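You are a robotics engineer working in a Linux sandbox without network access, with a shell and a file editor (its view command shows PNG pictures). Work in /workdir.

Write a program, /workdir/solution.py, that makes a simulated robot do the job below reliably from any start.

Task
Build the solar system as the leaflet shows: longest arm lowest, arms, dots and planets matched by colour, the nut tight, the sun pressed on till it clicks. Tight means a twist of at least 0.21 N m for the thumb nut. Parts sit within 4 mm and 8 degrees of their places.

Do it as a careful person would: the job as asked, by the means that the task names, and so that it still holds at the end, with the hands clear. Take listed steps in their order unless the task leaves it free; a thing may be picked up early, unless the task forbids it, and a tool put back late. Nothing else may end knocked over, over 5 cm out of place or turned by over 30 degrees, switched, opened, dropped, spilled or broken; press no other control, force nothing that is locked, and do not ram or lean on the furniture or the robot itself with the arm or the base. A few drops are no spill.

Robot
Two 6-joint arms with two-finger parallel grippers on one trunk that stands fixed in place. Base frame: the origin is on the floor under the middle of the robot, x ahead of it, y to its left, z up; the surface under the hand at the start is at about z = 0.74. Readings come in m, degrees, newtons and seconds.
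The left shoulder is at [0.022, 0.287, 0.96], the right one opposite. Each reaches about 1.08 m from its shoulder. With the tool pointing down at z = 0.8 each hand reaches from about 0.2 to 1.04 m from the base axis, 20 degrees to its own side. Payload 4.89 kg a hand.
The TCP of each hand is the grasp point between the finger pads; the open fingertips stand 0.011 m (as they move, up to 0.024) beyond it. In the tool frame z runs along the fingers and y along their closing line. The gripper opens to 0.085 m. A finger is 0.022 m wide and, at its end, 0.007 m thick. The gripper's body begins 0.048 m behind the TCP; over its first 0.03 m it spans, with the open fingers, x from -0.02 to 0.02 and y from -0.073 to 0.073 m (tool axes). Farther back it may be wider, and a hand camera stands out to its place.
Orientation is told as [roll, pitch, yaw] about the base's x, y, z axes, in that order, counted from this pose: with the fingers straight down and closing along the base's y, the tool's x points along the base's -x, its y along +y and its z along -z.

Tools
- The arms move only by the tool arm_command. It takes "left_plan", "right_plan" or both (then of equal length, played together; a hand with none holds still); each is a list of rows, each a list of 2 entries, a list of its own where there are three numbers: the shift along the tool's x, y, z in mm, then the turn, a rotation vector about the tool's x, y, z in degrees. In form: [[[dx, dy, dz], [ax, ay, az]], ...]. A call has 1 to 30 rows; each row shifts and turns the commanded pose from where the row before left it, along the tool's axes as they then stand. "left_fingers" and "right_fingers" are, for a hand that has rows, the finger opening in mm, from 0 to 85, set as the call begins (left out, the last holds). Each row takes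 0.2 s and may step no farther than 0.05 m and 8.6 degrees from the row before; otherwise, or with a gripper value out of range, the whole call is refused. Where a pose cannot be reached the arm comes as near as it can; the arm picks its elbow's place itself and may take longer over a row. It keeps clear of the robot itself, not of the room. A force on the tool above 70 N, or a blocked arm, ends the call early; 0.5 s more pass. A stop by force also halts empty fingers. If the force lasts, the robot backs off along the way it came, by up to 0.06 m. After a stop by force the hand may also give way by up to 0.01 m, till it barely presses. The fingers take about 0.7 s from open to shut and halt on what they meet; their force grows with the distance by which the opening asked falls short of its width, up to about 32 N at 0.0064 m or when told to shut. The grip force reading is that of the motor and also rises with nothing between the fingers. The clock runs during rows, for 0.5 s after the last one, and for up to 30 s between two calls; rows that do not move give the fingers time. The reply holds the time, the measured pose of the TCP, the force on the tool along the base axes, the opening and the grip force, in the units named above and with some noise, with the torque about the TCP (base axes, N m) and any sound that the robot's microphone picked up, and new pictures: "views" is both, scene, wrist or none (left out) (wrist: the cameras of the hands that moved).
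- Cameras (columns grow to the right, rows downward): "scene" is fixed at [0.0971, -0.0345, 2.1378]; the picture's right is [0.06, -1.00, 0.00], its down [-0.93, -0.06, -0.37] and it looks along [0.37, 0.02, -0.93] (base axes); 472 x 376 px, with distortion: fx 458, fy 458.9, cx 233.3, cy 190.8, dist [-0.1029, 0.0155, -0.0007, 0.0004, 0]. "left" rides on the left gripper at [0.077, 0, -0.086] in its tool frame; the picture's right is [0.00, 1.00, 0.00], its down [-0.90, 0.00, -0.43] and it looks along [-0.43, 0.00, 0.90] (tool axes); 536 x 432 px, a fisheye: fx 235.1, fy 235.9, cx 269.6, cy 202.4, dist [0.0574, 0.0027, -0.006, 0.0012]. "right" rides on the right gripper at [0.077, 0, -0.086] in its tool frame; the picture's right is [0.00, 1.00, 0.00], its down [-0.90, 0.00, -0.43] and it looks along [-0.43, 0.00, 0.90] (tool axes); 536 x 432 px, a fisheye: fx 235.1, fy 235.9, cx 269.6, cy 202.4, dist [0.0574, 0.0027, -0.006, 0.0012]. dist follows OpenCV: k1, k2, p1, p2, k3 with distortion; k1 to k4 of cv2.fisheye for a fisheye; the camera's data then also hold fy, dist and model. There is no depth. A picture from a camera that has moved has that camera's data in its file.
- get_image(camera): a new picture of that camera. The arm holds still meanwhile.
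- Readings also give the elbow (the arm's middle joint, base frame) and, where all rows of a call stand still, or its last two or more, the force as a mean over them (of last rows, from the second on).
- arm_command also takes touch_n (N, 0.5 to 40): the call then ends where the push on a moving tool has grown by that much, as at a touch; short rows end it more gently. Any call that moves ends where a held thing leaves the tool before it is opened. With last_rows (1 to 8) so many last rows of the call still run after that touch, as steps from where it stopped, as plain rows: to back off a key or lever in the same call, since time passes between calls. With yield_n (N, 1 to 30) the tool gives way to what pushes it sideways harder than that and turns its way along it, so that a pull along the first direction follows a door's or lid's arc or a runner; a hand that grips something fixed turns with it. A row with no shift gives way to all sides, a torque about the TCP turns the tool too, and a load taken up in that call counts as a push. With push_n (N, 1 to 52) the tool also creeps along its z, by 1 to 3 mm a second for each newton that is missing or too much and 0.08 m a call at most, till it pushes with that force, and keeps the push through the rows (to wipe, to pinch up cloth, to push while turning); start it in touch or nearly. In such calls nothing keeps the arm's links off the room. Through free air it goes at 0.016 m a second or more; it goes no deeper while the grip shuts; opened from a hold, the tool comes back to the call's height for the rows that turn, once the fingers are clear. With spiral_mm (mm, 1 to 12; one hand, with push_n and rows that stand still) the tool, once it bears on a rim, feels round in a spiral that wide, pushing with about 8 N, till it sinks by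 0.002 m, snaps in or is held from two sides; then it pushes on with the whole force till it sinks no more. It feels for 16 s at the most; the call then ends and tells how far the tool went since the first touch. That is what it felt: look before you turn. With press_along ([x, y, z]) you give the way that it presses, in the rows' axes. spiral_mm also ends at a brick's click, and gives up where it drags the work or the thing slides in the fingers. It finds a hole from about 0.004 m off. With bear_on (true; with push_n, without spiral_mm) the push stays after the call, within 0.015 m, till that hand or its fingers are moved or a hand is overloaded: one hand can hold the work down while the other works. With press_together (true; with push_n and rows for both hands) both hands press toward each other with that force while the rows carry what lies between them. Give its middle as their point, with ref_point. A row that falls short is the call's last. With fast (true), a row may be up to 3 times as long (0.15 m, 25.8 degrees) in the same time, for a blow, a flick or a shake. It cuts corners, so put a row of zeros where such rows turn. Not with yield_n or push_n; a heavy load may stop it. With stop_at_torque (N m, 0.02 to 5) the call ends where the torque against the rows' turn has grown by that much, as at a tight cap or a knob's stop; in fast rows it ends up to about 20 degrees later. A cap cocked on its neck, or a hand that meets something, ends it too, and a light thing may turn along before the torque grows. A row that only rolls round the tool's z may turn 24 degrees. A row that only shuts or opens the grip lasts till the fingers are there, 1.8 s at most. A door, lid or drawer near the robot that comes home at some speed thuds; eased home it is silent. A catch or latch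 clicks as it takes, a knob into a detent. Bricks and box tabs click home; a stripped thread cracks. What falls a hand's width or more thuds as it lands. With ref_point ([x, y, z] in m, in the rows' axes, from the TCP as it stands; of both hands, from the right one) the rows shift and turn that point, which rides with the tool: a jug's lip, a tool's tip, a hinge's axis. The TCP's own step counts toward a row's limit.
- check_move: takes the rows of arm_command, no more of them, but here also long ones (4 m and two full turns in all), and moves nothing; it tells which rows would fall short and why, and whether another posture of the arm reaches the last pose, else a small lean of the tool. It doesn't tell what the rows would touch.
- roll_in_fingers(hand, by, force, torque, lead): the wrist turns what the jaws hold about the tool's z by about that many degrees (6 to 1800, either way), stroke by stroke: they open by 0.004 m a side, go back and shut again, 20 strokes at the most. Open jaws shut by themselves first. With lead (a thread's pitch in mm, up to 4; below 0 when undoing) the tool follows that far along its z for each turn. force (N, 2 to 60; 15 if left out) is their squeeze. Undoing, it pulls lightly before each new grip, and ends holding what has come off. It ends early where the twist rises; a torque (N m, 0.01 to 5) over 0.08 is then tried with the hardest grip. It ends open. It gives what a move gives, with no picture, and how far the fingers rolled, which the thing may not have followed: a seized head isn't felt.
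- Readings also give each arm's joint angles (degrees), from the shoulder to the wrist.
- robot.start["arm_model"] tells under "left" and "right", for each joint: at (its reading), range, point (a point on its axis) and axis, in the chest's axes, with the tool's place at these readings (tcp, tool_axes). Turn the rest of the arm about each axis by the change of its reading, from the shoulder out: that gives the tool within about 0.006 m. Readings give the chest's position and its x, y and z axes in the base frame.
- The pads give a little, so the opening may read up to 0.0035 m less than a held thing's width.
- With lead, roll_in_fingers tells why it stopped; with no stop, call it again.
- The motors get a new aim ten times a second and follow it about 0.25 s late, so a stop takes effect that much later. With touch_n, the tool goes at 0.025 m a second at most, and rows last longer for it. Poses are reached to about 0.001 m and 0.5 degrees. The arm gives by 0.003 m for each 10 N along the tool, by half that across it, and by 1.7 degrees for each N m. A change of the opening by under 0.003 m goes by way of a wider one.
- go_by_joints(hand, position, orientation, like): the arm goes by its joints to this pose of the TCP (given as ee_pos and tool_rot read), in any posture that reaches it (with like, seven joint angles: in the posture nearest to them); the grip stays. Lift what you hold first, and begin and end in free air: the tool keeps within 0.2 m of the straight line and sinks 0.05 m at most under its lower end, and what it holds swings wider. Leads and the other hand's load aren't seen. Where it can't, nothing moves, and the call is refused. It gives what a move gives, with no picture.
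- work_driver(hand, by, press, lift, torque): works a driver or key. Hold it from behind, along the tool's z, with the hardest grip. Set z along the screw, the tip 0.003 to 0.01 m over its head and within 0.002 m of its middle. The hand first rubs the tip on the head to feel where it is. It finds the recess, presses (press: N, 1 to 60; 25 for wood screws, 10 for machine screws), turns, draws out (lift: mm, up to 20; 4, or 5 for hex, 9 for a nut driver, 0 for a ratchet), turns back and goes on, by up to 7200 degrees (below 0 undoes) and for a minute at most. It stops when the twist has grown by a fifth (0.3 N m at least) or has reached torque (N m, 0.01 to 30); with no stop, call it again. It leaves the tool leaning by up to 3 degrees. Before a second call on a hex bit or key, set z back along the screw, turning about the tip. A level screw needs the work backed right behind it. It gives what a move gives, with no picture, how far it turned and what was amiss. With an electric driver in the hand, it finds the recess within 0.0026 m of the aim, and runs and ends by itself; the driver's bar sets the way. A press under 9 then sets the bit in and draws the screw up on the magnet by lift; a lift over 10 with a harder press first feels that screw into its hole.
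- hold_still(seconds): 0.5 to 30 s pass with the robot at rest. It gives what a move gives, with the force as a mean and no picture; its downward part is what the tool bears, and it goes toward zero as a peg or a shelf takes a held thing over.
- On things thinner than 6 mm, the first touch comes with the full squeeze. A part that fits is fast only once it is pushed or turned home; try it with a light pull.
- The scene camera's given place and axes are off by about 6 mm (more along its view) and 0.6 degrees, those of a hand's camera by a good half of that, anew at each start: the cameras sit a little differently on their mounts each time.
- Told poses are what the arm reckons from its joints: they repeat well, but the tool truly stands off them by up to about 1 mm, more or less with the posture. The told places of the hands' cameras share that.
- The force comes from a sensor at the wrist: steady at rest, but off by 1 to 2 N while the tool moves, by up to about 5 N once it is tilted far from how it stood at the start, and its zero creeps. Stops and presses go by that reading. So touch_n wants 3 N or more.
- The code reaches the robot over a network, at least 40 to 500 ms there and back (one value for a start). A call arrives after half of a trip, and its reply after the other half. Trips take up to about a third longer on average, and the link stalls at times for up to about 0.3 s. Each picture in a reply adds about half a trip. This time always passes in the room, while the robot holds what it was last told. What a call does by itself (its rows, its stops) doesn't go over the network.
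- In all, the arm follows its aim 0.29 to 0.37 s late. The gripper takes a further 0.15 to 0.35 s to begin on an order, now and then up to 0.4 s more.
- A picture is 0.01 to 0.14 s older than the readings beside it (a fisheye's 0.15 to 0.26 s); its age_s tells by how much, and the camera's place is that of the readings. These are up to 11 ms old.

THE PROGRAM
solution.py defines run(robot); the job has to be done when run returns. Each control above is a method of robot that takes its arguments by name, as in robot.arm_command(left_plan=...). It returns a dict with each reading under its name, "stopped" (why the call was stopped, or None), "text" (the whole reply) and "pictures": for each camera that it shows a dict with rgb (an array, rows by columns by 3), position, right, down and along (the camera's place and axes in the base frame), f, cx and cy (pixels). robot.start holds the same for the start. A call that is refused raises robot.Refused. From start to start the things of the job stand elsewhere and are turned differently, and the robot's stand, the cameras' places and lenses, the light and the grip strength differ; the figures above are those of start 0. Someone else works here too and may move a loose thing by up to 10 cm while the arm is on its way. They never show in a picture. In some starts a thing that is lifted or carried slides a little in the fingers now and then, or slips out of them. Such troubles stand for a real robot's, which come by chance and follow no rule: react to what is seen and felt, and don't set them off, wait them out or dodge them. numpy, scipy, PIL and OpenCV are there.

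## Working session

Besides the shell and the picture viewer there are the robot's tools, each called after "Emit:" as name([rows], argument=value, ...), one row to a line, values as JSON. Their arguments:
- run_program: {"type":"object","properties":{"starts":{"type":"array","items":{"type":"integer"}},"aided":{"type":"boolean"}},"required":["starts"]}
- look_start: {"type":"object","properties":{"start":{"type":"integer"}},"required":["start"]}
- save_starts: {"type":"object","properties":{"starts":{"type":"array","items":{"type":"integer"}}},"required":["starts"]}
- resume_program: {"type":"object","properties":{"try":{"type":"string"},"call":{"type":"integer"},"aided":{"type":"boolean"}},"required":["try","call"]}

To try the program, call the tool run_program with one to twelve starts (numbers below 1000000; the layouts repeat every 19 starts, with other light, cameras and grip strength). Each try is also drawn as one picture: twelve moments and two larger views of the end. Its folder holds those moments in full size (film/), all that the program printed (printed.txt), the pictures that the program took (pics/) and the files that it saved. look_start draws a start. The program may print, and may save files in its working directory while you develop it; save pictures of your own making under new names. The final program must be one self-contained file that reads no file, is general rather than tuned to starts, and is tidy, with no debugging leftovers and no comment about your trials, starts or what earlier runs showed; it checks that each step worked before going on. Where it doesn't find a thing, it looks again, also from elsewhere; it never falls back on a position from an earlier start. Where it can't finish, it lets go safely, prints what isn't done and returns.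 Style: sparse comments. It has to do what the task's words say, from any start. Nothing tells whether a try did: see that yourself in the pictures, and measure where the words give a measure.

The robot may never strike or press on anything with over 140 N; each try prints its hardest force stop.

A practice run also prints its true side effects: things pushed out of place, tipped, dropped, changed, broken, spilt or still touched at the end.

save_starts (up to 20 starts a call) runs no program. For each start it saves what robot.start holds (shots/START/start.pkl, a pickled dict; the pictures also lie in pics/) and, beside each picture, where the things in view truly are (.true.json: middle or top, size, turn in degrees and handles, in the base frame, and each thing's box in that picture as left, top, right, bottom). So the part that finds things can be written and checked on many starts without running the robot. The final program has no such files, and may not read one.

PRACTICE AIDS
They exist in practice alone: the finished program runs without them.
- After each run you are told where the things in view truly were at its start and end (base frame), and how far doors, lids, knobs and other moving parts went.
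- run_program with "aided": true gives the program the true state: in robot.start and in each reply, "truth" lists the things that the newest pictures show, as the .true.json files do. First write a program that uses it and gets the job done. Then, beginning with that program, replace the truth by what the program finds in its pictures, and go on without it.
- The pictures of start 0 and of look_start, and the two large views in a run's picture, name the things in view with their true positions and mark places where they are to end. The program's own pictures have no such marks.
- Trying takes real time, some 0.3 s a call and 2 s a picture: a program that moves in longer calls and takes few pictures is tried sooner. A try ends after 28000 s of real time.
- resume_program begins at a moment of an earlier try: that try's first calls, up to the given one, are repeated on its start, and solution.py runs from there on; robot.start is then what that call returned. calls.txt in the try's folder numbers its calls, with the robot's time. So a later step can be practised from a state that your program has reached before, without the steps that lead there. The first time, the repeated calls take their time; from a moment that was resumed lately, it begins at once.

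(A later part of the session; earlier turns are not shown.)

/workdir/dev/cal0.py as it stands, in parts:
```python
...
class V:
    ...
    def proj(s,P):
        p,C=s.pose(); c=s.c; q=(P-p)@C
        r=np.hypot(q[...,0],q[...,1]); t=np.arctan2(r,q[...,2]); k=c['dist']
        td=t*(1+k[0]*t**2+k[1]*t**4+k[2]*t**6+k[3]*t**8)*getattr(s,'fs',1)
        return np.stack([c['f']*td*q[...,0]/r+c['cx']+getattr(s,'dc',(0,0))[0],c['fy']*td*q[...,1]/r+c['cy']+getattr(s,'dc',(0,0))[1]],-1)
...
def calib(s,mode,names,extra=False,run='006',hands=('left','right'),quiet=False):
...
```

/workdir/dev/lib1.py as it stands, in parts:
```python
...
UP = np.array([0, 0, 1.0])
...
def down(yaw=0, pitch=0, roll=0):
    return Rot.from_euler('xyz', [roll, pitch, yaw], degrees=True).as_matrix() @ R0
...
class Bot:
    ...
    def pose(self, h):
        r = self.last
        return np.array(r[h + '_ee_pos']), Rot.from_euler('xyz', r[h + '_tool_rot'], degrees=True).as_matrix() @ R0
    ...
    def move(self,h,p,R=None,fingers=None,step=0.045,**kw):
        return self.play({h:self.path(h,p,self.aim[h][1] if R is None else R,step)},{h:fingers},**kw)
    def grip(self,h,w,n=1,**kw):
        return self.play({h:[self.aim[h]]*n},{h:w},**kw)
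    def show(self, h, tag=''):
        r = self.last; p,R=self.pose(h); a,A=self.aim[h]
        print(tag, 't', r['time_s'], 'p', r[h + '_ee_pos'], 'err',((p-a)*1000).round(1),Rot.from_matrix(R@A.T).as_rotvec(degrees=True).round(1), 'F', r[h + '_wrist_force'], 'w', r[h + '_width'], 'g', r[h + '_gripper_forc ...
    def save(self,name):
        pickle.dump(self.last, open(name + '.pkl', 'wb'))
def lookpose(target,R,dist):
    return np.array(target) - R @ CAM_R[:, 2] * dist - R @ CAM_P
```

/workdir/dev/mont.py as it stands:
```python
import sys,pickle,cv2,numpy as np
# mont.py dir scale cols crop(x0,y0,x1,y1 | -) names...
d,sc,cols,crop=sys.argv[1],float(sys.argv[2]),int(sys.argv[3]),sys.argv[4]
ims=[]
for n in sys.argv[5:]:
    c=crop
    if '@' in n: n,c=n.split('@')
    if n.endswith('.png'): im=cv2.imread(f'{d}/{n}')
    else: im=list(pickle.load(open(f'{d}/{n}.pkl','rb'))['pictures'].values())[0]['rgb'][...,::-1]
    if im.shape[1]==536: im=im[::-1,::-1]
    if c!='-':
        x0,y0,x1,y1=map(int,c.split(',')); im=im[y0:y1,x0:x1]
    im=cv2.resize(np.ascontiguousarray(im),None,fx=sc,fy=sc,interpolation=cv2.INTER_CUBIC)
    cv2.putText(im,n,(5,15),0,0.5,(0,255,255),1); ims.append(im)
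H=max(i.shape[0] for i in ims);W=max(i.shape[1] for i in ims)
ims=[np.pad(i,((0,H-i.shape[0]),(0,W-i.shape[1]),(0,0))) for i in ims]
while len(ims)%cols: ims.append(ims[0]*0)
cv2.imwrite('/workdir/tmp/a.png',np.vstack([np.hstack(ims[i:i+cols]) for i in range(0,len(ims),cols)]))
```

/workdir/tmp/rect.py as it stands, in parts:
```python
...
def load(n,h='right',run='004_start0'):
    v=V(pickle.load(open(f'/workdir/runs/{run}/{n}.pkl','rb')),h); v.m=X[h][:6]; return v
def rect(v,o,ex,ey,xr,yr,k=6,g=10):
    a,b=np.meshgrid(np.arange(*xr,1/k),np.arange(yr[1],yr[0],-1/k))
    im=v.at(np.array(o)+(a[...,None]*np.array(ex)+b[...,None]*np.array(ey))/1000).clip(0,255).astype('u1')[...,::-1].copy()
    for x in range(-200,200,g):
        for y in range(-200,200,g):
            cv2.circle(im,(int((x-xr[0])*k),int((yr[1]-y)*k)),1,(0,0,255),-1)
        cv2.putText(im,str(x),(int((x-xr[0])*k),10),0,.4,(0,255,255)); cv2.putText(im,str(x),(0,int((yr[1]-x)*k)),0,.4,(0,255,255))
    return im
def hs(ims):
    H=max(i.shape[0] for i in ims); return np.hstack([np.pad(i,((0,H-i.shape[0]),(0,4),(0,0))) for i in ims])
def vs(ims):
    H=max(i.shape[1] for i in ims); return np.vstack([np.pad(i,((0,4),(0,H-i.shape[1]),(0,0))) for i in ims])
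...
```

View /workdir/tmp/a.png

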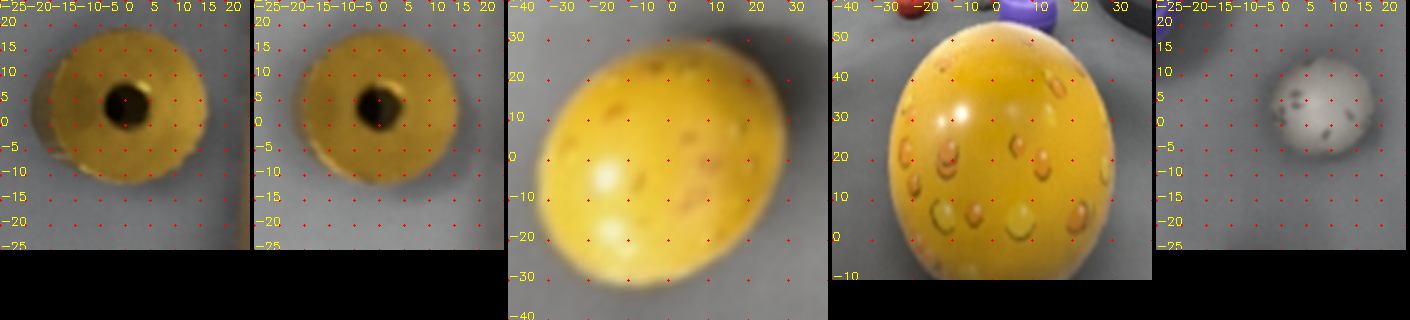

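```bash
cd /workdir
cat dev/lib1.py > solution.py; cat >> solution.py <<'E'
def hd(a): return np.array([math.cos(math.radians(a)),math.sin(math.radians(a)),0])
POST=np.array([0.715,0.0505,0])
def expA(b):
    h='left'
    b.move('right',[0.60,-0.15,0.90],down(60,-45))
    hub=np.array([0.704,0.406,0.74])-hd(75)*0.0815
    b.move(h,hub+UP*0.22,down(75),45); b.move(h,hub+UP*0.0255,rest=2,views='wrist'); b.save('a0')
    b.grip(h,0,3,views='wrist'); b.show(h,'grip'); b.save('a1')
    b.move(h,hub+UP*0.22); b.move(h,POST+UP*0.94,down(-90),rest=2,views='wrist'); b.save('a2'); b.show(h,'over')
    b.move(h,POST+UP*0.855,touch_n=6,rest=2); b.show(h,'down')
    b.grip(h,45,5); b.move(h,POST+UP*0.97)
    b.grip('right',85,views='wrist'); b.save('a3')
    hub=np.array([0.551,0.179,0.74])-hd(-101)*0.0725
    R=down(49,55); off=lambda R:-R@[-0.011,0,0.0237]+UP*0.0015
    b.move(h,hub+UP*0.22,R,45); b.move(h,hub+off(R)+UP*0.03); b.move(h,hub+off(R),touch_n=5,rest=2,views='wrist'); b.save('a4'); b.show(h,'at teal')
    b.grip(h,0,3); b.show(h,'grip')
    b.move(h,hub+UP*0.22); R=down(195,55); b.move(h,POST+UP*0.95+off(R),R);b.move(h,POST+UP*0.905+off(R),R,rest=2,views='wrist'); b.save('a5'); b.show(h,'over')
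    b.grip('right',85,views='wrist'); b.save('a6')
    for z in (0.87,0.85,0.82,0.79,0.765):
        r=b.move(h,POST+UP*z+off(R),touch_n=6); b.show(h,'down')
        if r['stopped']: print(r['text'][-300:]); break
    b.grip(h,None,3); b.show(h,'rest')
    b.grip('right',85,views='wrist'); b.save('a7')
    b.grip(h,45,2); b.show(h,'open'); b.move(h,b.aim[h][0]+UP*0.2); b.show(h,'up')
def expB(b):
    h='right'; M=np.array([0.55,-0.15,1.0])
    R=down(-70,-70); b.move('left',lookpose(M,R,0.16),R); b.show('left')
    for n,c,w,yaw in (('sat',[.775,-.171,.765],45,90),('mer',[.716,-.1055,.749],19,90),('jup',[.798,-.074,.761],44,0),('earth',[.672,-.459,.752],26,0),('sun',[.567,-.098,.766],55,0),('nut',[.7255,-.2515,.756],30,0)):
        p=np.array(c)+UP*0.017
        b.move(h,[p[0],p[1],0.95],down(yaw),w+14); b.move(h,p+UP*0.03); b.move(h,p,touch_n=5); b.grip(h,0,2); b.show(h,n)
        b.move(h,[p[0],p[1],0.95],rest=1,views='wrist'); b.save('own_'+n)
        for k,pt in enumerate((55,0) if n in('sat','nut','mer') else (55,)):
            R=down(-70,pt); b.move(h,M-R[:,2]*0.017,R); b.grip('left',85,views='wrist'); b.save('%s%d'%(n,k))
        b.move(h,[p[0],p[1],0.95],down(yaw)); b.move(h,p+UP*0.01); b.move(h,p,touch_n=4); b.grip(h,w+14); b.move(h,[p[0],p[1],0.95])
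def expC(b):
    h='right'
    b.move('left',[0.66,0.13,0.90],down(-60,-55))
    p=np.array([.7255,-.2515,0.768])
    b.move(h,[p[0],p[1],0.95],down(0),44); b.move(h,p+UP*0.03); b.move(h,p,touch_n=5); b.grip(h,0,2); b.show(h,'nut')
    b.move(h,[p[0],p[1],0.95]); b.move(h,POST+UP*0.94,down(30)); b.show(h,'over')
    b.move(h,POST+UP*0.88,touch_n=4); b.show(h,'touch'); b.grip('left',85,views='wrist'); b.save('c0')
    for i in range(2):
        b.last=r=b.robot.roll_in_fingers(hand=h,by=720,lead=1.25,force=15); b.aim[h]=b.pose(h); b.show(h,'roll'); print(r['right_tool_rot'],r['right_ft_torque'],r['text'][:150],'...',r['text'][-300:])
        b.grip('left',85,views='wrist'); b.save('c%d'%(i+1))
    b.grip(h,50); b.move(h,b.aim[h][0]+UP*0.06); b.grip('left',85,views='wrist'); b.save('c3')
def expD(b):
    h='right'
    b.move('left',[0.66,0.13,0.90],down(-60,-55))
    p=np.array([.567,-.098,0.775])
    b.move(h,[p[0],p[1],0.95],down(0),70); b.move(h,p+UP*0.03); b.move(h,p,touch_n=5); b.grip(h,0,2); b.show(h,'sun')
    b.move(h,[p[0],p[1],0.96]); b.move(h,POST+UP*0.95,down(0)); b.show(h,'over')
    b.move(h,POST+UP*0.90,touch_n=4); b.show(h,'touch'); b.grip('left',85,views='wrist'); b.save('d0')
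    r=b.grip(h,None,10,push_n=8,spiral_mm=3); b.show(h,'spiral'); print(r['text'][-200:]); b.grip('left',85,views='wrist'); b.save('d1')
    for f in (12,18,25,35):
        r=b.grip(h,None,6,push_n=f); b.show(h,'push%d'%f)
    b.grip('left',85,views='wrist'); b.save('d2')
    b.aim[h]=b.pose(h)
    b.grip(h,70,2); b.move(h,b.aim[h][0]+UP*0.06); b.show(h,'up');b.grip('left',85,views='wrist'); b.save('d3')
    b.move('left',[0.5,0.4,1.0],down())
    b.move(h,[0.60,0.05,0.98],down(90),0); b.move(h,[0.60,0.05,0.775]); b.move(h,[0.60,0.05,0.755],touch_n=3,step=0.002); b.show(h,'table')
    b.move(h,[0.60,0.05,0.772]); b.move(h,[0.614,0.05,0.772],rest=3); b.show(h,'side')
    for x in (0.618,0.621,0.624): b.move(h,[x,0.05,0.772],step=0.001); b.show(h,'side')
def run(robot):
    b = Bot(robot)
    x=robot.start['left_ee_pos'][0]; print(x)
    try: open('/dev/null')
    except Exception: pass
    {0.5415:expA,0.6549:expB,XC:expC}.get(x,expD)(b)
E
```

```text
(no output)
```

Emit:
save_starts(starts=[38,57])

```text
shots/38: start.pkl, pics/000_scene.true.json, pics/000_right.true.json, pics/000_left.true.json
shots/57: start.pkl, pics/000_scene.true.json, pics/000_right.true.json, pics/000_left.true.json
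```

```bash
cd /workdir; X=$(python3 -c "import pickle;print(pickle.load(open('shots/38/start.pkl','rb'))['left_ee_pos'][0])"); sed -i "s/XC:/$X:/; /dev.null/d; /except Exception: pass/d" solution.py; tail -4 solution.py
```

```text
def run(robot):
    b = Bot(robot)
    x=robot.start['left_ee_pos'][0]; print(x)
    {0.5415:expA,0.6549:expB,0.5217:expC}.get(x,expD)(b)
```

Emit:
run_program(starts=[0,19,38,57], aided=true)

```text
start 0: the program ran to its end; ended at 64 s after 25 calls; force stops 0; side effects: none; picture: runs/008_start0/film.png
truly, at the start (base frame, m): solar system base middle [0.715, 0.05, 0.818], turned -90.0 degrees; purple planet arm middle [0.704, 0.406, 0.806], turned 75.0 degrees; model neptune middle [0.674, -0.083, 0.755], turned -90.0 degrees; teal planet arm middle [0.551, 0.179, 0.8], turned -101.0 degrees; model uranus middle [0.526, 0.035, 0.755], turned -155.0 degrees; yellow planet arm middle [0.866, 0.326, 0.794], turned -24.0 degrees; model saturn middle [0.775, -0.171, 0.768], turned -72.0 degrees; planet ring middle [0.691, -0.361, 0.757], turned -54.0 degrees; orange planet arm middle [0.555, 0.361, 0.788], turned 101.0 degrees; model jupiter middle [0.798, -0.074, 0.761], turned 98.0 degrees; red planet arm middle [0.75, 0.2, 0.782], turned -141.0 degrees; model mars middle [0.704, -0.149, 0.75], turned -49.0 degrees; blue planet arm middle [0.552, -0.264, 0.776], turned -77.0 degrees; model earth middle [0.672, -0.459, 0.752], turned 130.0 degrees; white planet arm middle [0.643, -0.278, 0.77], turned 173.0 degrees; model venus middle [0.497, -0.354, 0.752], turned -34.0 degrees
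truly, at the end (base frame, m): solar system base middle [0.715, 0.05, 0.818], turned -90.0 degrees; purple planet arm middle [0.715, -0.036, 0.884], turned -90.0 degrees; model neptune middle [0.674, -0.083, 0.755], turned -90.0 degrees; teal planet arm middle [0.774, 0.11, 0.894], turned 45.0 degrees; model uranus middle [0.526, 0.035, 0.755], turned -155.0 degrees; yellow planet arm middle [0.866, 0.326, 0.794], turned -24.0 degrees; model saturn middle [0.775, -0.171, 0.768], turned -72.0 degrees; planet ring middle [0.691, -0.361, 0.757], turned -54.0 degrees; orange planet arm middle [0.555, 0.361, 0.788], turned 101.0 degrees; model jupiter middle [0.798, -0.074, 0.761], turned 98.0 degrees; red planet arm middle [0.75, 0.2, 0.782], turned -141.0 degrees; model mars middle [0.704, -0.149, 0.75], turned -49.0 degrees; blue planet arm middle [0.552, -0.264, 0.776], turned -77.0 degrees; model earth middle [0.672, -0.459, 0.752], turned 130.0 degrees; white planet arm middle [0.643, -0.278, 0.77], turned 173.0 degrees; model mercury middle [0.717, -0.106, 0.748], turned -92.0 degrees
0.5415
grip t 10.4 p [0.6836, 0.3278, 0.765] err [ 0.7  0.5 -0.5] [-0.2 -0.1 -0.1] F [-0.7, 0.0, 0.7] w 0.03 g 31.7 {}
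over t 18.2 p [0.7153, 0.0499, 0.9388] err [ 0.3 -0.6 -1.2] [0.1 0.  0.2] F [-0.6, 0.2, -0.1] w 0.03 g 31.7 {}
down t 23.0 p [0.7154, 0.0502, 0.854] err [ 0.4 -0.3 -1. ] [ 0.1 -0.1  0.3] F [0.2, -0.1, 0.4] w 0.03 g 31.7 {}
at teal t 37.1 p [0.5739, 0.2598, 0.7629] err [ 0.5 -0.3 -1.2] [ 0.  -0.   0.1] F [0.1, -0.7, -1.1] w 0.0455 g 0.1 {}
grip t 39.3 p [0.5739, 0.2598, 0.763] err [ 0.5 -0.3 -1.1] [ 0.  -0.   0.1] F [0.2, -0.3, -0.7] w 0.0295 g 31.5 {}
over t 52.9 p [0.7031, 0.0467, 0.9271] err [ 0.8 -0.4 -2. ] [-0.   0.1 -0.1] F [-0.6, 0.3, 0.4] w 0.0295 g 31.6 {}
down t 56.6 p [0.703, 0.0467, 0.8921] err [ 0.7 -0.4 -2. ] [-0.   0.1 -0.1] F [-0.8, 0.6, 0.2] w 0.0295 g 31.9 {}
stopped stopped in row 1 (left hand): the force on the tool changed by as much as was asked; the commanded pose now lies on the row's line, as far along as the tool got
down t 58.2 p [0.7026, 0.0466, 0.8814] err [0. 0. 0.] [0. 0. 0.] F [-0.6, -0.1, -0.7] w 0.0295 g 31.4 {'stopped': "stopped in row 1 (left hand): the force on the tool changed by as much as was asked; the commanded pose now lies on the row's line, as far along as the tool got", 'stopped in row 1 (left hand)': "the force on the tool changed by as much as was asked; the commanded pose now lies on the row's line, as far along as the tool got"}
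n about the tool's z of: [20.0, -320.0]
chest position: [0.0001, 0.0, 0.96]
chest axes: [[1.0, 0.0, 0.0], [0.0, 1.0, 0.0], [0.0, 0.0, 1.0]]
stopped in row 1 (left hand): the force on the tool changed by as much as was asked; the commanded pose now lies on the row's line, as far along as the tool got
rest t 59.6 p [0.7027, 0.0466, 0.8811] err [ 0.1  0.  -0.3] [0. 0. 0.] F [-0.8, 0.7, -0.2] w 0.0295 g 32.0 {}
open t 62.4 p [0.7027, 0.0466, 0.8811] err [ 0.1  0.  -0.3] [0. 0. 0.] F [-0.4, 0.7, -0.1] w 0.0452 g 0.2 {}
up t 64.2 p [0.7025, 0.0464, 1.0816] err [-0.1 -0.2  0.2] [-0.   0.1 -0. ] F [-0.2, 0.3, 0.3] w 0.0452 g 0.0 {}

start 19: the program ran to its end; ended at 171 s after 79 calls; force stops 3, the hardest at 82 N; side effects: none; picture: runs/008_start19/film.png
truly, at the start (base frame, m): solar system base middle [0.715, 0.05, 0.818], turned -90.0 degrees; purple planet arm middle [0.704, 0.406, 0.806], turned 75.0 degrees; model neptune middle [0.674, -0.083, 0.755], turned -90.0 degrees; teal planet arm middle [0.551, 0.179, 0.8], turned -101.0 degrees; model uranus middle [0.526, 0.035, 0.755], turned -154.0 degrees; yellow planet arm middle [0.866, 0.326, 0.794], turned -24.0 degrees; model saturn middle [0.775, -0.171, 0.768], turned -72.0 degrees; planet ring middle [0.691, -0.361, 0.757], turned -54.0 degrees; orange planet arm middle [0.555, 0.361, 0.788], turned 101.0 degrees; model jupiter middle [0.798, -0.074, 0.761], turned 98.0 degrees; red planet arm middle [0.75, 0.2, 0.782], turned -141.0 degrees; model mars middle [0.704, -0.149, 0.75], turned -49.0 degrees; blue planet arm middle [0.552, -0.264, 0.776], turned -77.0 degrees; model earth middle [0.672, -0.459, 0.752], turned 130.0 degrees; white planet arm middle [0.643, -0.277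, 0.77], turned 173.0 degrees; model venus middle [0.497, -0.354, 0.752], turned -34.0 degrees
truly, at the end (base frame, m): solar system base middle [0.715, 0.05, 0.818], turned -90.0 degrees; purple planet arm middle [0.704, 0.406, 0.806], turned 75.0 degrees; model neptune middle [0.674, -0.083, 0.755], turned -90.0 degrees; teal planet arm middle [0.551, 0.179, 0.8], turned -101.0 degrees; model uranus middle [0.526, 0.035, 0.755], turned -154.0 degrees; yellow planet arm middle [0.866, 0.326, 0.794], turned -24.0 degrees; model saturn middle [0.775, -0.171, 0.768], turned -72.0 degrees; planet ring middle [0.691, -0.361, 0.757], turned -54.0 degrees; orange planet arm middle [0.555, 0.361, 0.788], turned 101.0 degrees; model jupiter middle [0.798, -0.074, 0.761], turned 98.0 degrees; red planet arm middle [0.75, 0.2, 0.782], turned -141.0 degrees; model mars middle [0.704, -0.149, 0.75], turned -49.0 degrees; blue planet arm middle [0.552, -0.264, 0.776], turned -77.0 degrees; model earth middle [0.672, -0.458, 0.752], turned 130.0 degrees; white planet arm middle [0.643, -0.277, 0.77], turned 173.0 degrees; model venus middle [0.497, -0.354, 0.752], turned -34.0 degrees
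0.6549
 t 4.2 p [0.5318, -0.1012, 1.0271] err [-0.4 -0.2 -0.5] [-0.   0.1 -0.1] F [2.3, -0.9, 0.0] w 0.0853 g 0.0 {}
sat t 13.7 p [0.7746, -0.1709, 0.7825] err [-0.4  0.1  0.5] [ 0.   0.1 -0.3] F [0.0, -0.4, 0.4] w 0.0447 g 30.9 {}
mer t 44.6 p [0.7154, -0.1057, 0.7672] err [-0.6 -0.2  1.2] [-0.1  0.1 -0.1] F [0.1, -0.1, 0.2] w 0.0185 g 30.3 {}
jup t 78.9 p [0.7983, -0.0746, 0.7805] err [ 0.3 -0.6  2.5] [-0.   0.3  0.1] F [0.2, -0.2, 0.7] w 0.0433 g 30.9 {}
earth t 104.1 p [0.6719, -0.4594, 0.771] err [-0.1 -0.4  2. ] [ 0.   0.  -0.3] F [0.2, 0.0, 0.5] w 0.0256 g 30.7 {}
stopped stopped in row 9 (left hand): the force on the tool passed its limit at 82 N (the readings are from after the stop) (hand on the other arm); the commanded pose is now the measured one
sun t 128.3 p [0.568, -0.1066, 0.8142] err [ 1.  -8.6 31.2] [-3.  -0.2 -0.2] F [-0.9, -0.4, 6.6] w 0.0 g 21.4 {'stops so far': '1, the hardest at 82 N'}
stopped stopped in row 3 (right hand): the held thing left the tool; the commanded pose is now the measured one
stopped stopped in row 4 (right hand): the force on the tool passed its limit at 79 N (the readings are from after the stop) (hand on the other arm); the commanded pose is now the measured one
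stopped stopped in row 3 (left hand): the force on the tool passed its limit at 70 N (the readings are from after the stop); the commanded pose is now the measured one
nut t 151.1 p [0.7235, -0.2526, 0.7689] err [-2.  -1.1 -4.1] [ 0.2  0.4 -0.1] F [0.1, -0.4, 0.3] w 0.03 g 30.6 {'stops so far': '3, the hardest at 82 N'}

start 38: the program ran to its end; ended at 88 s after 16 calls; force stops 0; side effects: none; picture: runs/008_start38/film.png
truly, at the start (base frame, m): solar system base middle [0.715, 0.05, 0.818], turned -90.0 degrees; purple planet arm middle [0.704, 0.406, 0.806], turned 75.0 degrees; model neptune middle [0.674, -0.083, 0.755], turned -90.0 degrees; teal planet arm middle [0.551, 0.179, 0.8], turned -101.0 degrees; model uranus middle [0.526, 0.035, 0.755], turned -155.0 degrees; yellow planet arm middle [0.866, 0.326, 0.794], turned -24.0 degrees; model saturn middle [0.775, -0.171, 0.768], turned -72.0 degrees; planet ring middle [0.691, -0.361, 0.757], turned -54.0 degrees; orange planet arm middle [0.555, 0.361, 0.788], turned 101.0 degrees; model jupiter middle [0.798, -0.074, 0.761], turned 98.0 degrees; red planet arm middle [0.75, 0.2, 0.782], turned -141.0 degrees; model mars middle [0.704, -0.149, 0.75], turned -49.0 degrees; blue planet arm middle [0.552, -0.264, 0.776], turned -77.0 degrees; model earth middle [0.672, -0.459, 0.752], turned 130.0 degrees; white planet arm middle [0.643, -0.278, 0.77], turned 173.0 degrees; model venus middle [0.497, -0.354, 0.752], turned -34.0 degrees
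truly, at the end (base frame, m): solar system base middle [0.715, 0.05, 0.818], turned -90.0 degrees; purple planet arm middle [0.704, 0.406, 0.806], turned 75.0 degrees; model neptune middle [0.674, -0.083, 0.755], turned -90.0 degrees; teal planet arm middle [0.551, 0.179, 0.8], turned -101.0 degrees; model uranus middle [0.526, 0.035, 0.755], turned -155.0 degrees; yellow planet arm middle [0.866, 0.326, 0.794], turned -24.0 degrees; model saturn middle [0.775, -0.171, 0.768], turned -72.0 degrees; planet ring middle [0.691, -0.361, 0.757], turned -54.0 degrees; orange planet arm middle [0.555, 0.361, 0.788], turned 101.0 degrees; model jupiter middle [0.798, -0.074, 0.761], turned 98.0 degrees; red planet arm middle [0.75, 0.2, 0.782], turned -141.0 degrees; model mars middle [0.704, -0.149, 0.75], turned -49.0 degrees; blue planet arm middle [0.552, -0.264, 0.776], turned -77.0 degrees; model earth middle [0.672, -0.459, 0.752], turned 130.0 degrees; white planet arm middle [0.643, -0.278, 0.77], turned 173.0 degrees; model venus middle [0.497, -0.354, 0.752], turned -34.0 degrees
0.5217
nut t 10.6 p [0.726, -0.2517, 0.7683] err [ 0.5 -0.2  0.3] [-0.1  0.1  0. ] F [0.3, 0.3, 0.7] w 0.0295 g 21.1 {}
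over t 15.3 p [0.7153, 0.0496, 0.9404] err [ 0.3 -0.9  0.4] [-0.3 -0.1  0. ] F [-0.3, -0.5, -1.2] w 0.0295 g 20.5 {}
stopped stopped in row 2 (right hand): the force on the tool changed by as much as was asked; the commanded pose now lies on the row's line, as far along as the tool got
touch t 17.4 p [0.716, 0.0496, 0.9147] err [0. 0. 0.] [0. 0. 0.] F [0.4, -0.2, -1.1] w 0.0295 g 20.2 {'stopped': "stopped in row 2 (right hand): the force on the tool changed by as much as was asked; the commanded pose now lies on the row's line, as far along as the tool got", 'stopped in row 2 (right hand)': "the force on the tool changed by as much as was asked; the commanded pose now lies on the row's line, as far along as the tool got"}
roll t 41.1 p [0.7155, 0.0501, 0.9129] err [0. 0. 0.] [0. 0. 0.] F [-0.3, 0.3, -0.1] w 0.0076 g 21.2 {'stopped': 'the grip shut on nothing', 'fingers rolled': 160.0, 'strokes': 2}
[0.0, -0.4, 49.8] [-0.02, -0.04, -0.06] time_s: 41.1
left_ee_pos: [0.6593, 0.1299, 0.9003]
left_tool_rot: [0.4, -55.0, -60.2]
left_wrist_force: [-0.9, 0.8, -0.8]
left_mean force: [-1.13, 0.6 ... 0076
right_gripper_force: 21.2
right_joint angles: [26.0, 47.5, 0.0, 56.3, 104.0, 89.8, -23.8]
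right_elbow: [0.3379, -0.2761, 1.2471]
chest position: [0.0001, 0.0, 0.96]
chest axes: [[1.0, 0.0, 0.0], [0.0, 1.0, 0.0], [0.0, 0.0, 1.0]]
fingers rolled: 160.0
strokes: 2
stopped: the grip shut on nothing
roll t 83.5 p [0.7153, 0.05, 0.9133] err [0. 0. 0.] [0. 0. 0.] F [0.0, -0.5, 0.1] w 0.0144 g 0.1 {'fingers rolled': 720.0, 'strokes': 5}
[0.1, 0.2, -130.1] [0.08, -0.01, -0.01] time_s: 83.5
left_ee_pos: [0.6594, 0.1299, 0.9003]
left_tool_rot: [0.4, -55.0, -60.2]
left_wrist_force: [-0.8, 0.2, -0.8]
left_mean force: [-0.71, -0. ... 0.08, -0.01, -0.01]
right_width: 0.0144
right_gripper_force: 0.1
right_joint angles: [26.1, 47.5, 0.0, 56.1, 103.8, 90.0, 156.2]
right_elbow: [0.3379, -0.2761, 1.2471]
chest position: [0.0001, 0.0, 0.96]
chest axes: [[1.0, 0.0, 0.0], [0.0, 1.0, 0.0], [0.0, 0.0, 1.0]]
fingers rolled: 720.0
strokes: 5

start 57: the program ran to its end; ended at 54 s after 28 calls; force stops 0; side effects: solar base is still touched; picture: runs/008_start57/film.png
truly, at the start (base frame, m): solar system base middle [0.715, 0.05, 0.818], turned -90.0 degrees; purple planet arm middle [0.704, 0.406, 0.806], turned 75.0 degrees; model neptune middle [0.674, -0.083, 0.755], turned -90.0 degrees; teal planet arm middle [0.551, 0.179, 0.8], turned -101.0 degrees; model uranus middle [0.526, 0.035, 0.755], turned -154.0 degrees; yellow planet arm middle [0.866, 0.326, 0.794], turned -24.0 degrees; model saturn middle [0.775, -0.171, 0.768], turned -72.0 degrees; planet ring middle [0.691, -0.361, 0.757], turned -54.0 degrees; orange planet arm middle [0.555, 0.361, 0.788], turned 101.0 degrees; model jupiter middle [0.798, -0.074, 0.761], turned 98.0 degrees; red planet arm middle [0.75, 0.2, 0.782], turned -141.0 degrees; model mars middle [0.704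, -0.149, 0.75], turned -49.0 degrees; blue planet arm middle [0.552, -0.264, 0.776], turned -77.0 degrees; model earth middle [0.672, -0.459, 0.752], turned 130.0 degrees; white planet arm middle [0.643, -0.277, 0.77], turned 173.0 degrees; model venus middle [0.497, -0.354, 0.752], turned -34.0 degrees
truly, at the end (base frame, m): solar system base middle [0.715, 0.05, 0.818], turned -90.0 degrees; purple planet arm middle [0.704, 0.406, 0.806], turned 75.0 degrees; model neptune middle [0.674, -0.083, 0.755], turned -90.0 degrees; teal planet arm middle [0.551, 0.179, 0.8], turned -101.0 degrees; model uranus middle [0.526, 0.035, 0.755], turned -154.0 degrees; yellow planet arm middle [0.866, 0.326, 0.794], turned -24.0 degrees; model saturn middle [0.775, -0.171, 0.768], turned -72.0 degrees; planet ring middle [0.691, -0.361, 0.757], turned -54.0 degrees; orange planet arm middle [0.555, 0.361, 0.788], turned 101.0 degrees; model jupiter middle [0.798, -0.074, 0.761], turned 98.0 degrees; red planet arm middle [0.75, 0.2, 0.782], turned -141.0 degrees; model mars middle [0.704, -0.149, 0.75], turned -49.0 degrees; blue planet arm middle [0.552, -0.264, 0.776], turned -77.0 degrees; model earth middle [0.672, -0.459, 0.752], turned 130.0 degrees; white planet arm middle [0.643, -0.277, 0.77], turned 173.0 degrees; model venus middle [0.497, -0.354, 0.752], turned -34.0 degrees
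ed pose now lies on the row's line, as far along as the tool got"}
stopped stopped in row 10 (right hand): it sank and bears again, or is held from two sides; the commanded pose is now the measured one
spiral t 21.0 p [0.7134, 0.0504, 0.9217] err [0. 0. 0.] [0. 0. 0.] F [0.3, 0.9, 1.6] w 0.0526 g 22.8 {'stopped': 'stopped in row 10 (right hand): it sank and bears again, or is held from two sides; the commanded pose is now the measured one', 'the right tool went since the first touch': [-0.0007, 0.0001, -0.0008], 'heard': 'snap', 'stopped in row 10 (right hand)': 'it sank and bears again, or is held from two sides; the commanded pose is now the measured one'}
est axes: [[1.0, 0.0, 0.0], [0.0, 1.0, 0.0], [0.0, 0.0, 1.0]]
heard: snap
stopped in row 10 (right hand): it sank and bears again, or is held from two sides; the commanded pose is now the measured one
push12 t 24.1 p [0.7134, 0.0504, 0.9217] err [0. 0. 0.] [ 0.1 -0.1 -0.1] F [-1.5, -0.7, 11.6] w 0.0526 g 22.6 {}
push18 t 26.1 p [0.7135, 0.0503, 0.9212] err [ 0.1 -0.1 -0.5] [ 0.1 -0.4 -0.2] F [-3.8, -1.5, 15.3] w 0.0526 g 22.6 {}
push25 t 28.1 p [0.7145, 0.0505, 0.9146] err [ 1.1  0.1 -7.1] [ 0.2 -0.5 -0.2] F [-0.9, -1.4, 19.9] w 0.0526 g 22.7 {}
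push35 t 30.1 p [0.7146, 0.0506, 0.8879] err [  1.2   0.2 -33.8] [ 0.2 -0.2 -0.3] F [2.3, 0.6, 8.0] w 0.054 g 16.6 {}
up t 34.5 p [0.7135, 0.0504, 0.9435] err [-1.1 -0.2 -4.4] [-0.  0.  0.] F [0.1, 0.3, -0.1] w 0.0709 g 0.1 {}
stopped stopped in row 6 (right hand): the force on the tool changed by as much as was asked; the commanded pose now lies on the row's line, as far along as the tool got
table t 46.4 p [0.5988, 0.049, 0.7638] err [0. 0. 0.] [0. 0. 0.] F [-0.2, 0.3, 0.9] w 0.0 g 18.7 {'stopped': "stopped in row 6 (right hand): the force on the tool changed by as much as was asked; the commanded pose now lies on the row's line, as far along as the tool got", 'stopped in row 6 (right hand)': "the force on the tool changed by as much as was asked; the commanded pose now lies on the row's line, as far along as the tool got"}
side t 49.0 p [0.6139, 0.0503, 0.7723] err [-0.1  0.3  0.3] [ 0. -0. -0.] F [-0.1, 0.4, 0.0] w 0.0 g 18.9 {}
side t 50.8 p [0.6179, 0.0501, 0.7715] err [-0.1  0.1 -0.5] [-0. -0. -0.] F [-0.3, 0.0, 0.2] w 0.0 g 18.7 {}
side t 52.4 p [0.6189, 0.0502, 0.7716] err [-2.1  0.2 -0.4] [-0.   0.2 -0. ] F [-6.4, -1.5, 2.2] w 0.0 g 18.4 {}
side t 54.0 p [0.619, 0.0501, 0.7716] err [-5.   0.1 -0.4] [-0.   0.4  0.1] F [-11.7, 0.1, 3.0] w 0.0 g 18.3 {}
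```

```bash
cd /workdir
python3 dev/mont.py runs 2.2 6 210,170,330,290 008_start19/{sat0,sat1,mer0,mer1,jup0,earth0,nut0,nut1} 008_start19/own_{sat,mer,jup,nut}@205,130,325,250 008_start38/c{0,1,2}@200,140,320,260 008_start57/d{0,1,3}@200,140,320,260 008_start0/a2@205,150,325,270 008_start0/a4@205,130,325,250 008_start0/a5@205,130,325,250
```

```text
(no output)
```

View /workdir/tmp/a.png

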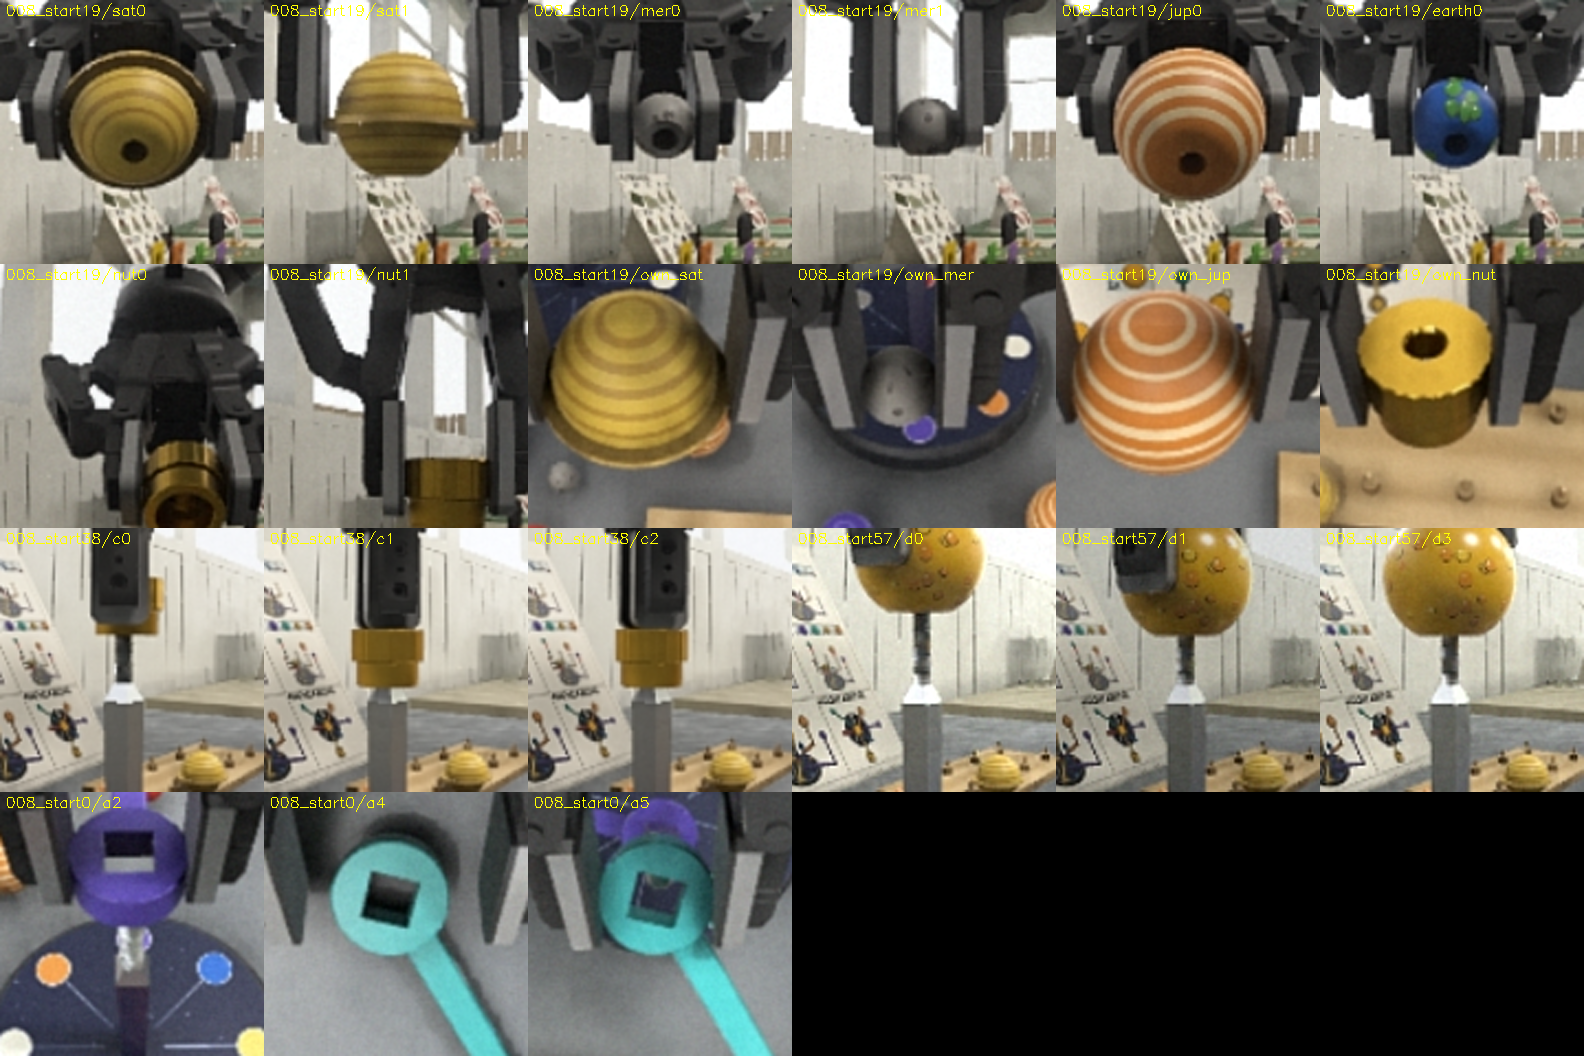

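```bash
cd /workdir
cat > tmp/mos.py <<'E'
from rect import *
import itertools
def views(s):
    X=calib(s,'tool',['survey0','survey3']+['cal_H%d'%k for k in range(5)],quiet=True); o=[]
    for n in ['survey%d'%k for k in range(4)]+['cal_%s%d'%(h,k) for h in X for k in range(5)]:
        d=pickle.load(open(f'/workdir/runs/006_start{s}/{n}.pkl','rb'))
        for h in d['pictures']:
            v=V(d,h,'tool'); v.m=X[h][:6]; v.n=n+h; o.append(v)
    return {v.n:v for v in o}
W=views(0)
A=[rect(load('nut_a'),[.8,-.24,.75],[0,-1,0],[1,0,0],(-120,120),(-70,70),3,10),rect(load('ring_a'),[.691,-.361,.759],hd(-54),hd(36),(-45,45),(-45,45),4.5,5),rect(load('ring_a'),[.691,-.361,.744],hd(-54),hd(36),(-45,45),(-45,45),4.5,5)]
B=[W[n].im[::-1,::-1,::-1].astype('u1')[:300] for n in ('cal_right0right','cal_left0left')]+[load('purple_b','left').im[::-1,::-1,::-1].astype('u1')[:300]]
cv2.imwrite('/workdir/tmp/a.png',vs([hs(A),hs(B)]))
pickle.dump(W,open('W0.pkl','wb'))
E
cd tmp; python3 mos.py
```

```text
(no output)
```

View /workdir/tmp/a.png

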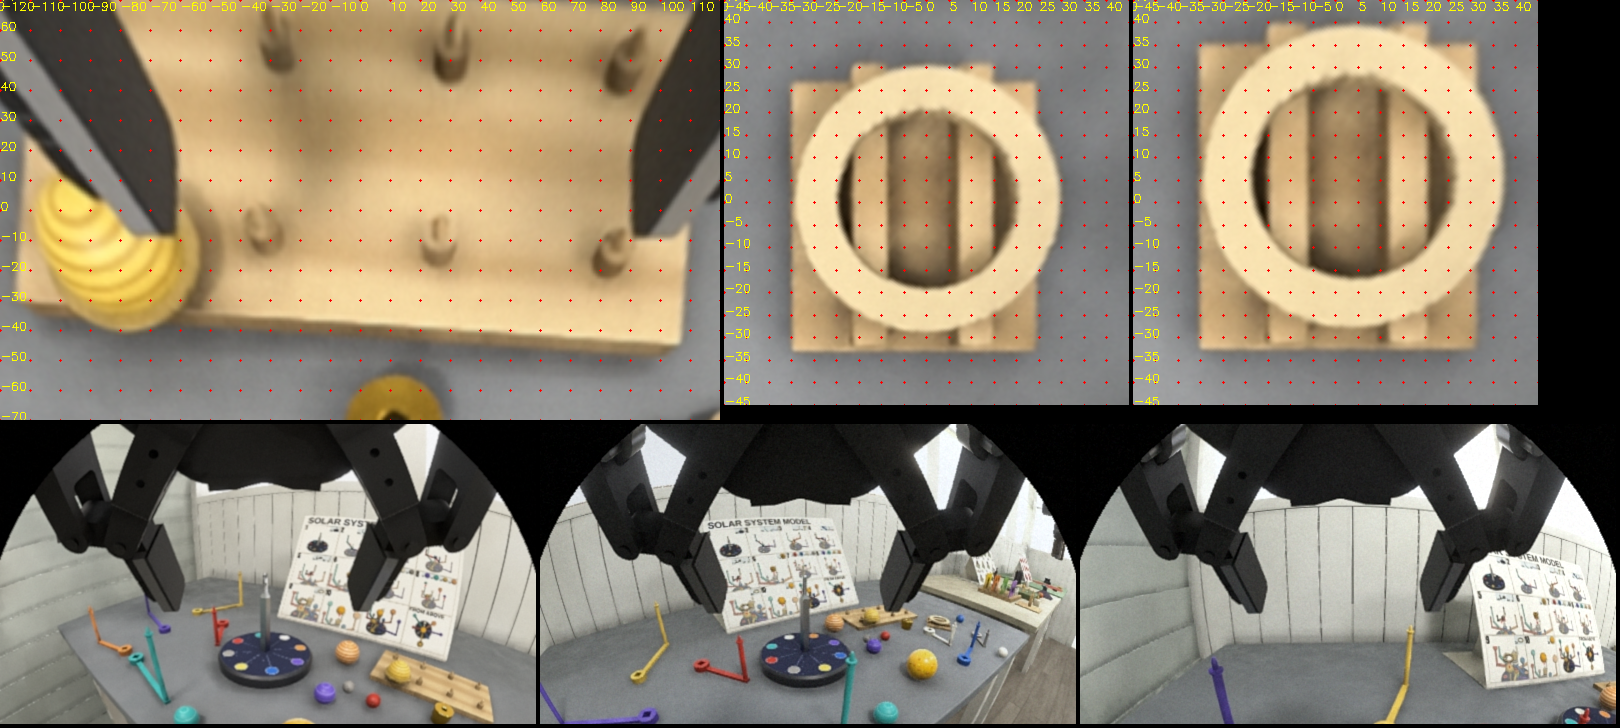

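```bash
cd /workdir/tmp; cat > leaf.py <<'E'
from rect import *
W=pickle.load(open('W0.pkl','rb')); a,b,c=W['cal_right0right'],W['cal_left0left'],load('purple_b','left')
d=load('post_b')
def u(x,y): return np.array([535-x%540,431-(y-424)])
def ud(x,y): return np.array([535-(100+(x-1020)/1.5),431-(80+y/1.5)])
np.set_printoptions(precision=3)
P={}
for n,obs in dict(TL=[(a,u(306,516)),(d,ud(1188,42))],BL=[(a,u(279,620)),(b,u(728,632)),(c,u(1486,687)),(d,ud(1175,278))],BR=[(a,u(446,661)),(b,u(868,608)),(d,ud(1515,263))],TR=[(b,u(847,518)),(c,u(1583,563))]).items():
    r=least_squares(lambda x:np.concatenate([v.proj(x)-q for v,q in obs]),[1,0,.8]); print(n,r.x,r.fun); P[n]=r.x
print(np.linalg.norm(P['BL']-P['BR']),P['TL']-P['BL'],P['TR']-P['BR'])
E
python3 leaf.py
```

```text
TL [1.063 0.158 1.006] [ 0.194  0.483 -0.151 -0.334]
BL [0.913 0.15  0.742] [ 0.958  3.3    0.882 -0.569  0.141 -0.911 -1.797 -0.747]
BR [ 0.922 -0.27   0.744] [ 0.107 -1.135  7.774  4.9   -3.984 -2.755]
TR [ 1.166 -0.394  1.024] [ 0.315  2.36  -0.03  -2.006]
0.41960853469398923 [0.15  0.008 0.265] [ 0.243 -0.125  0.279]
```

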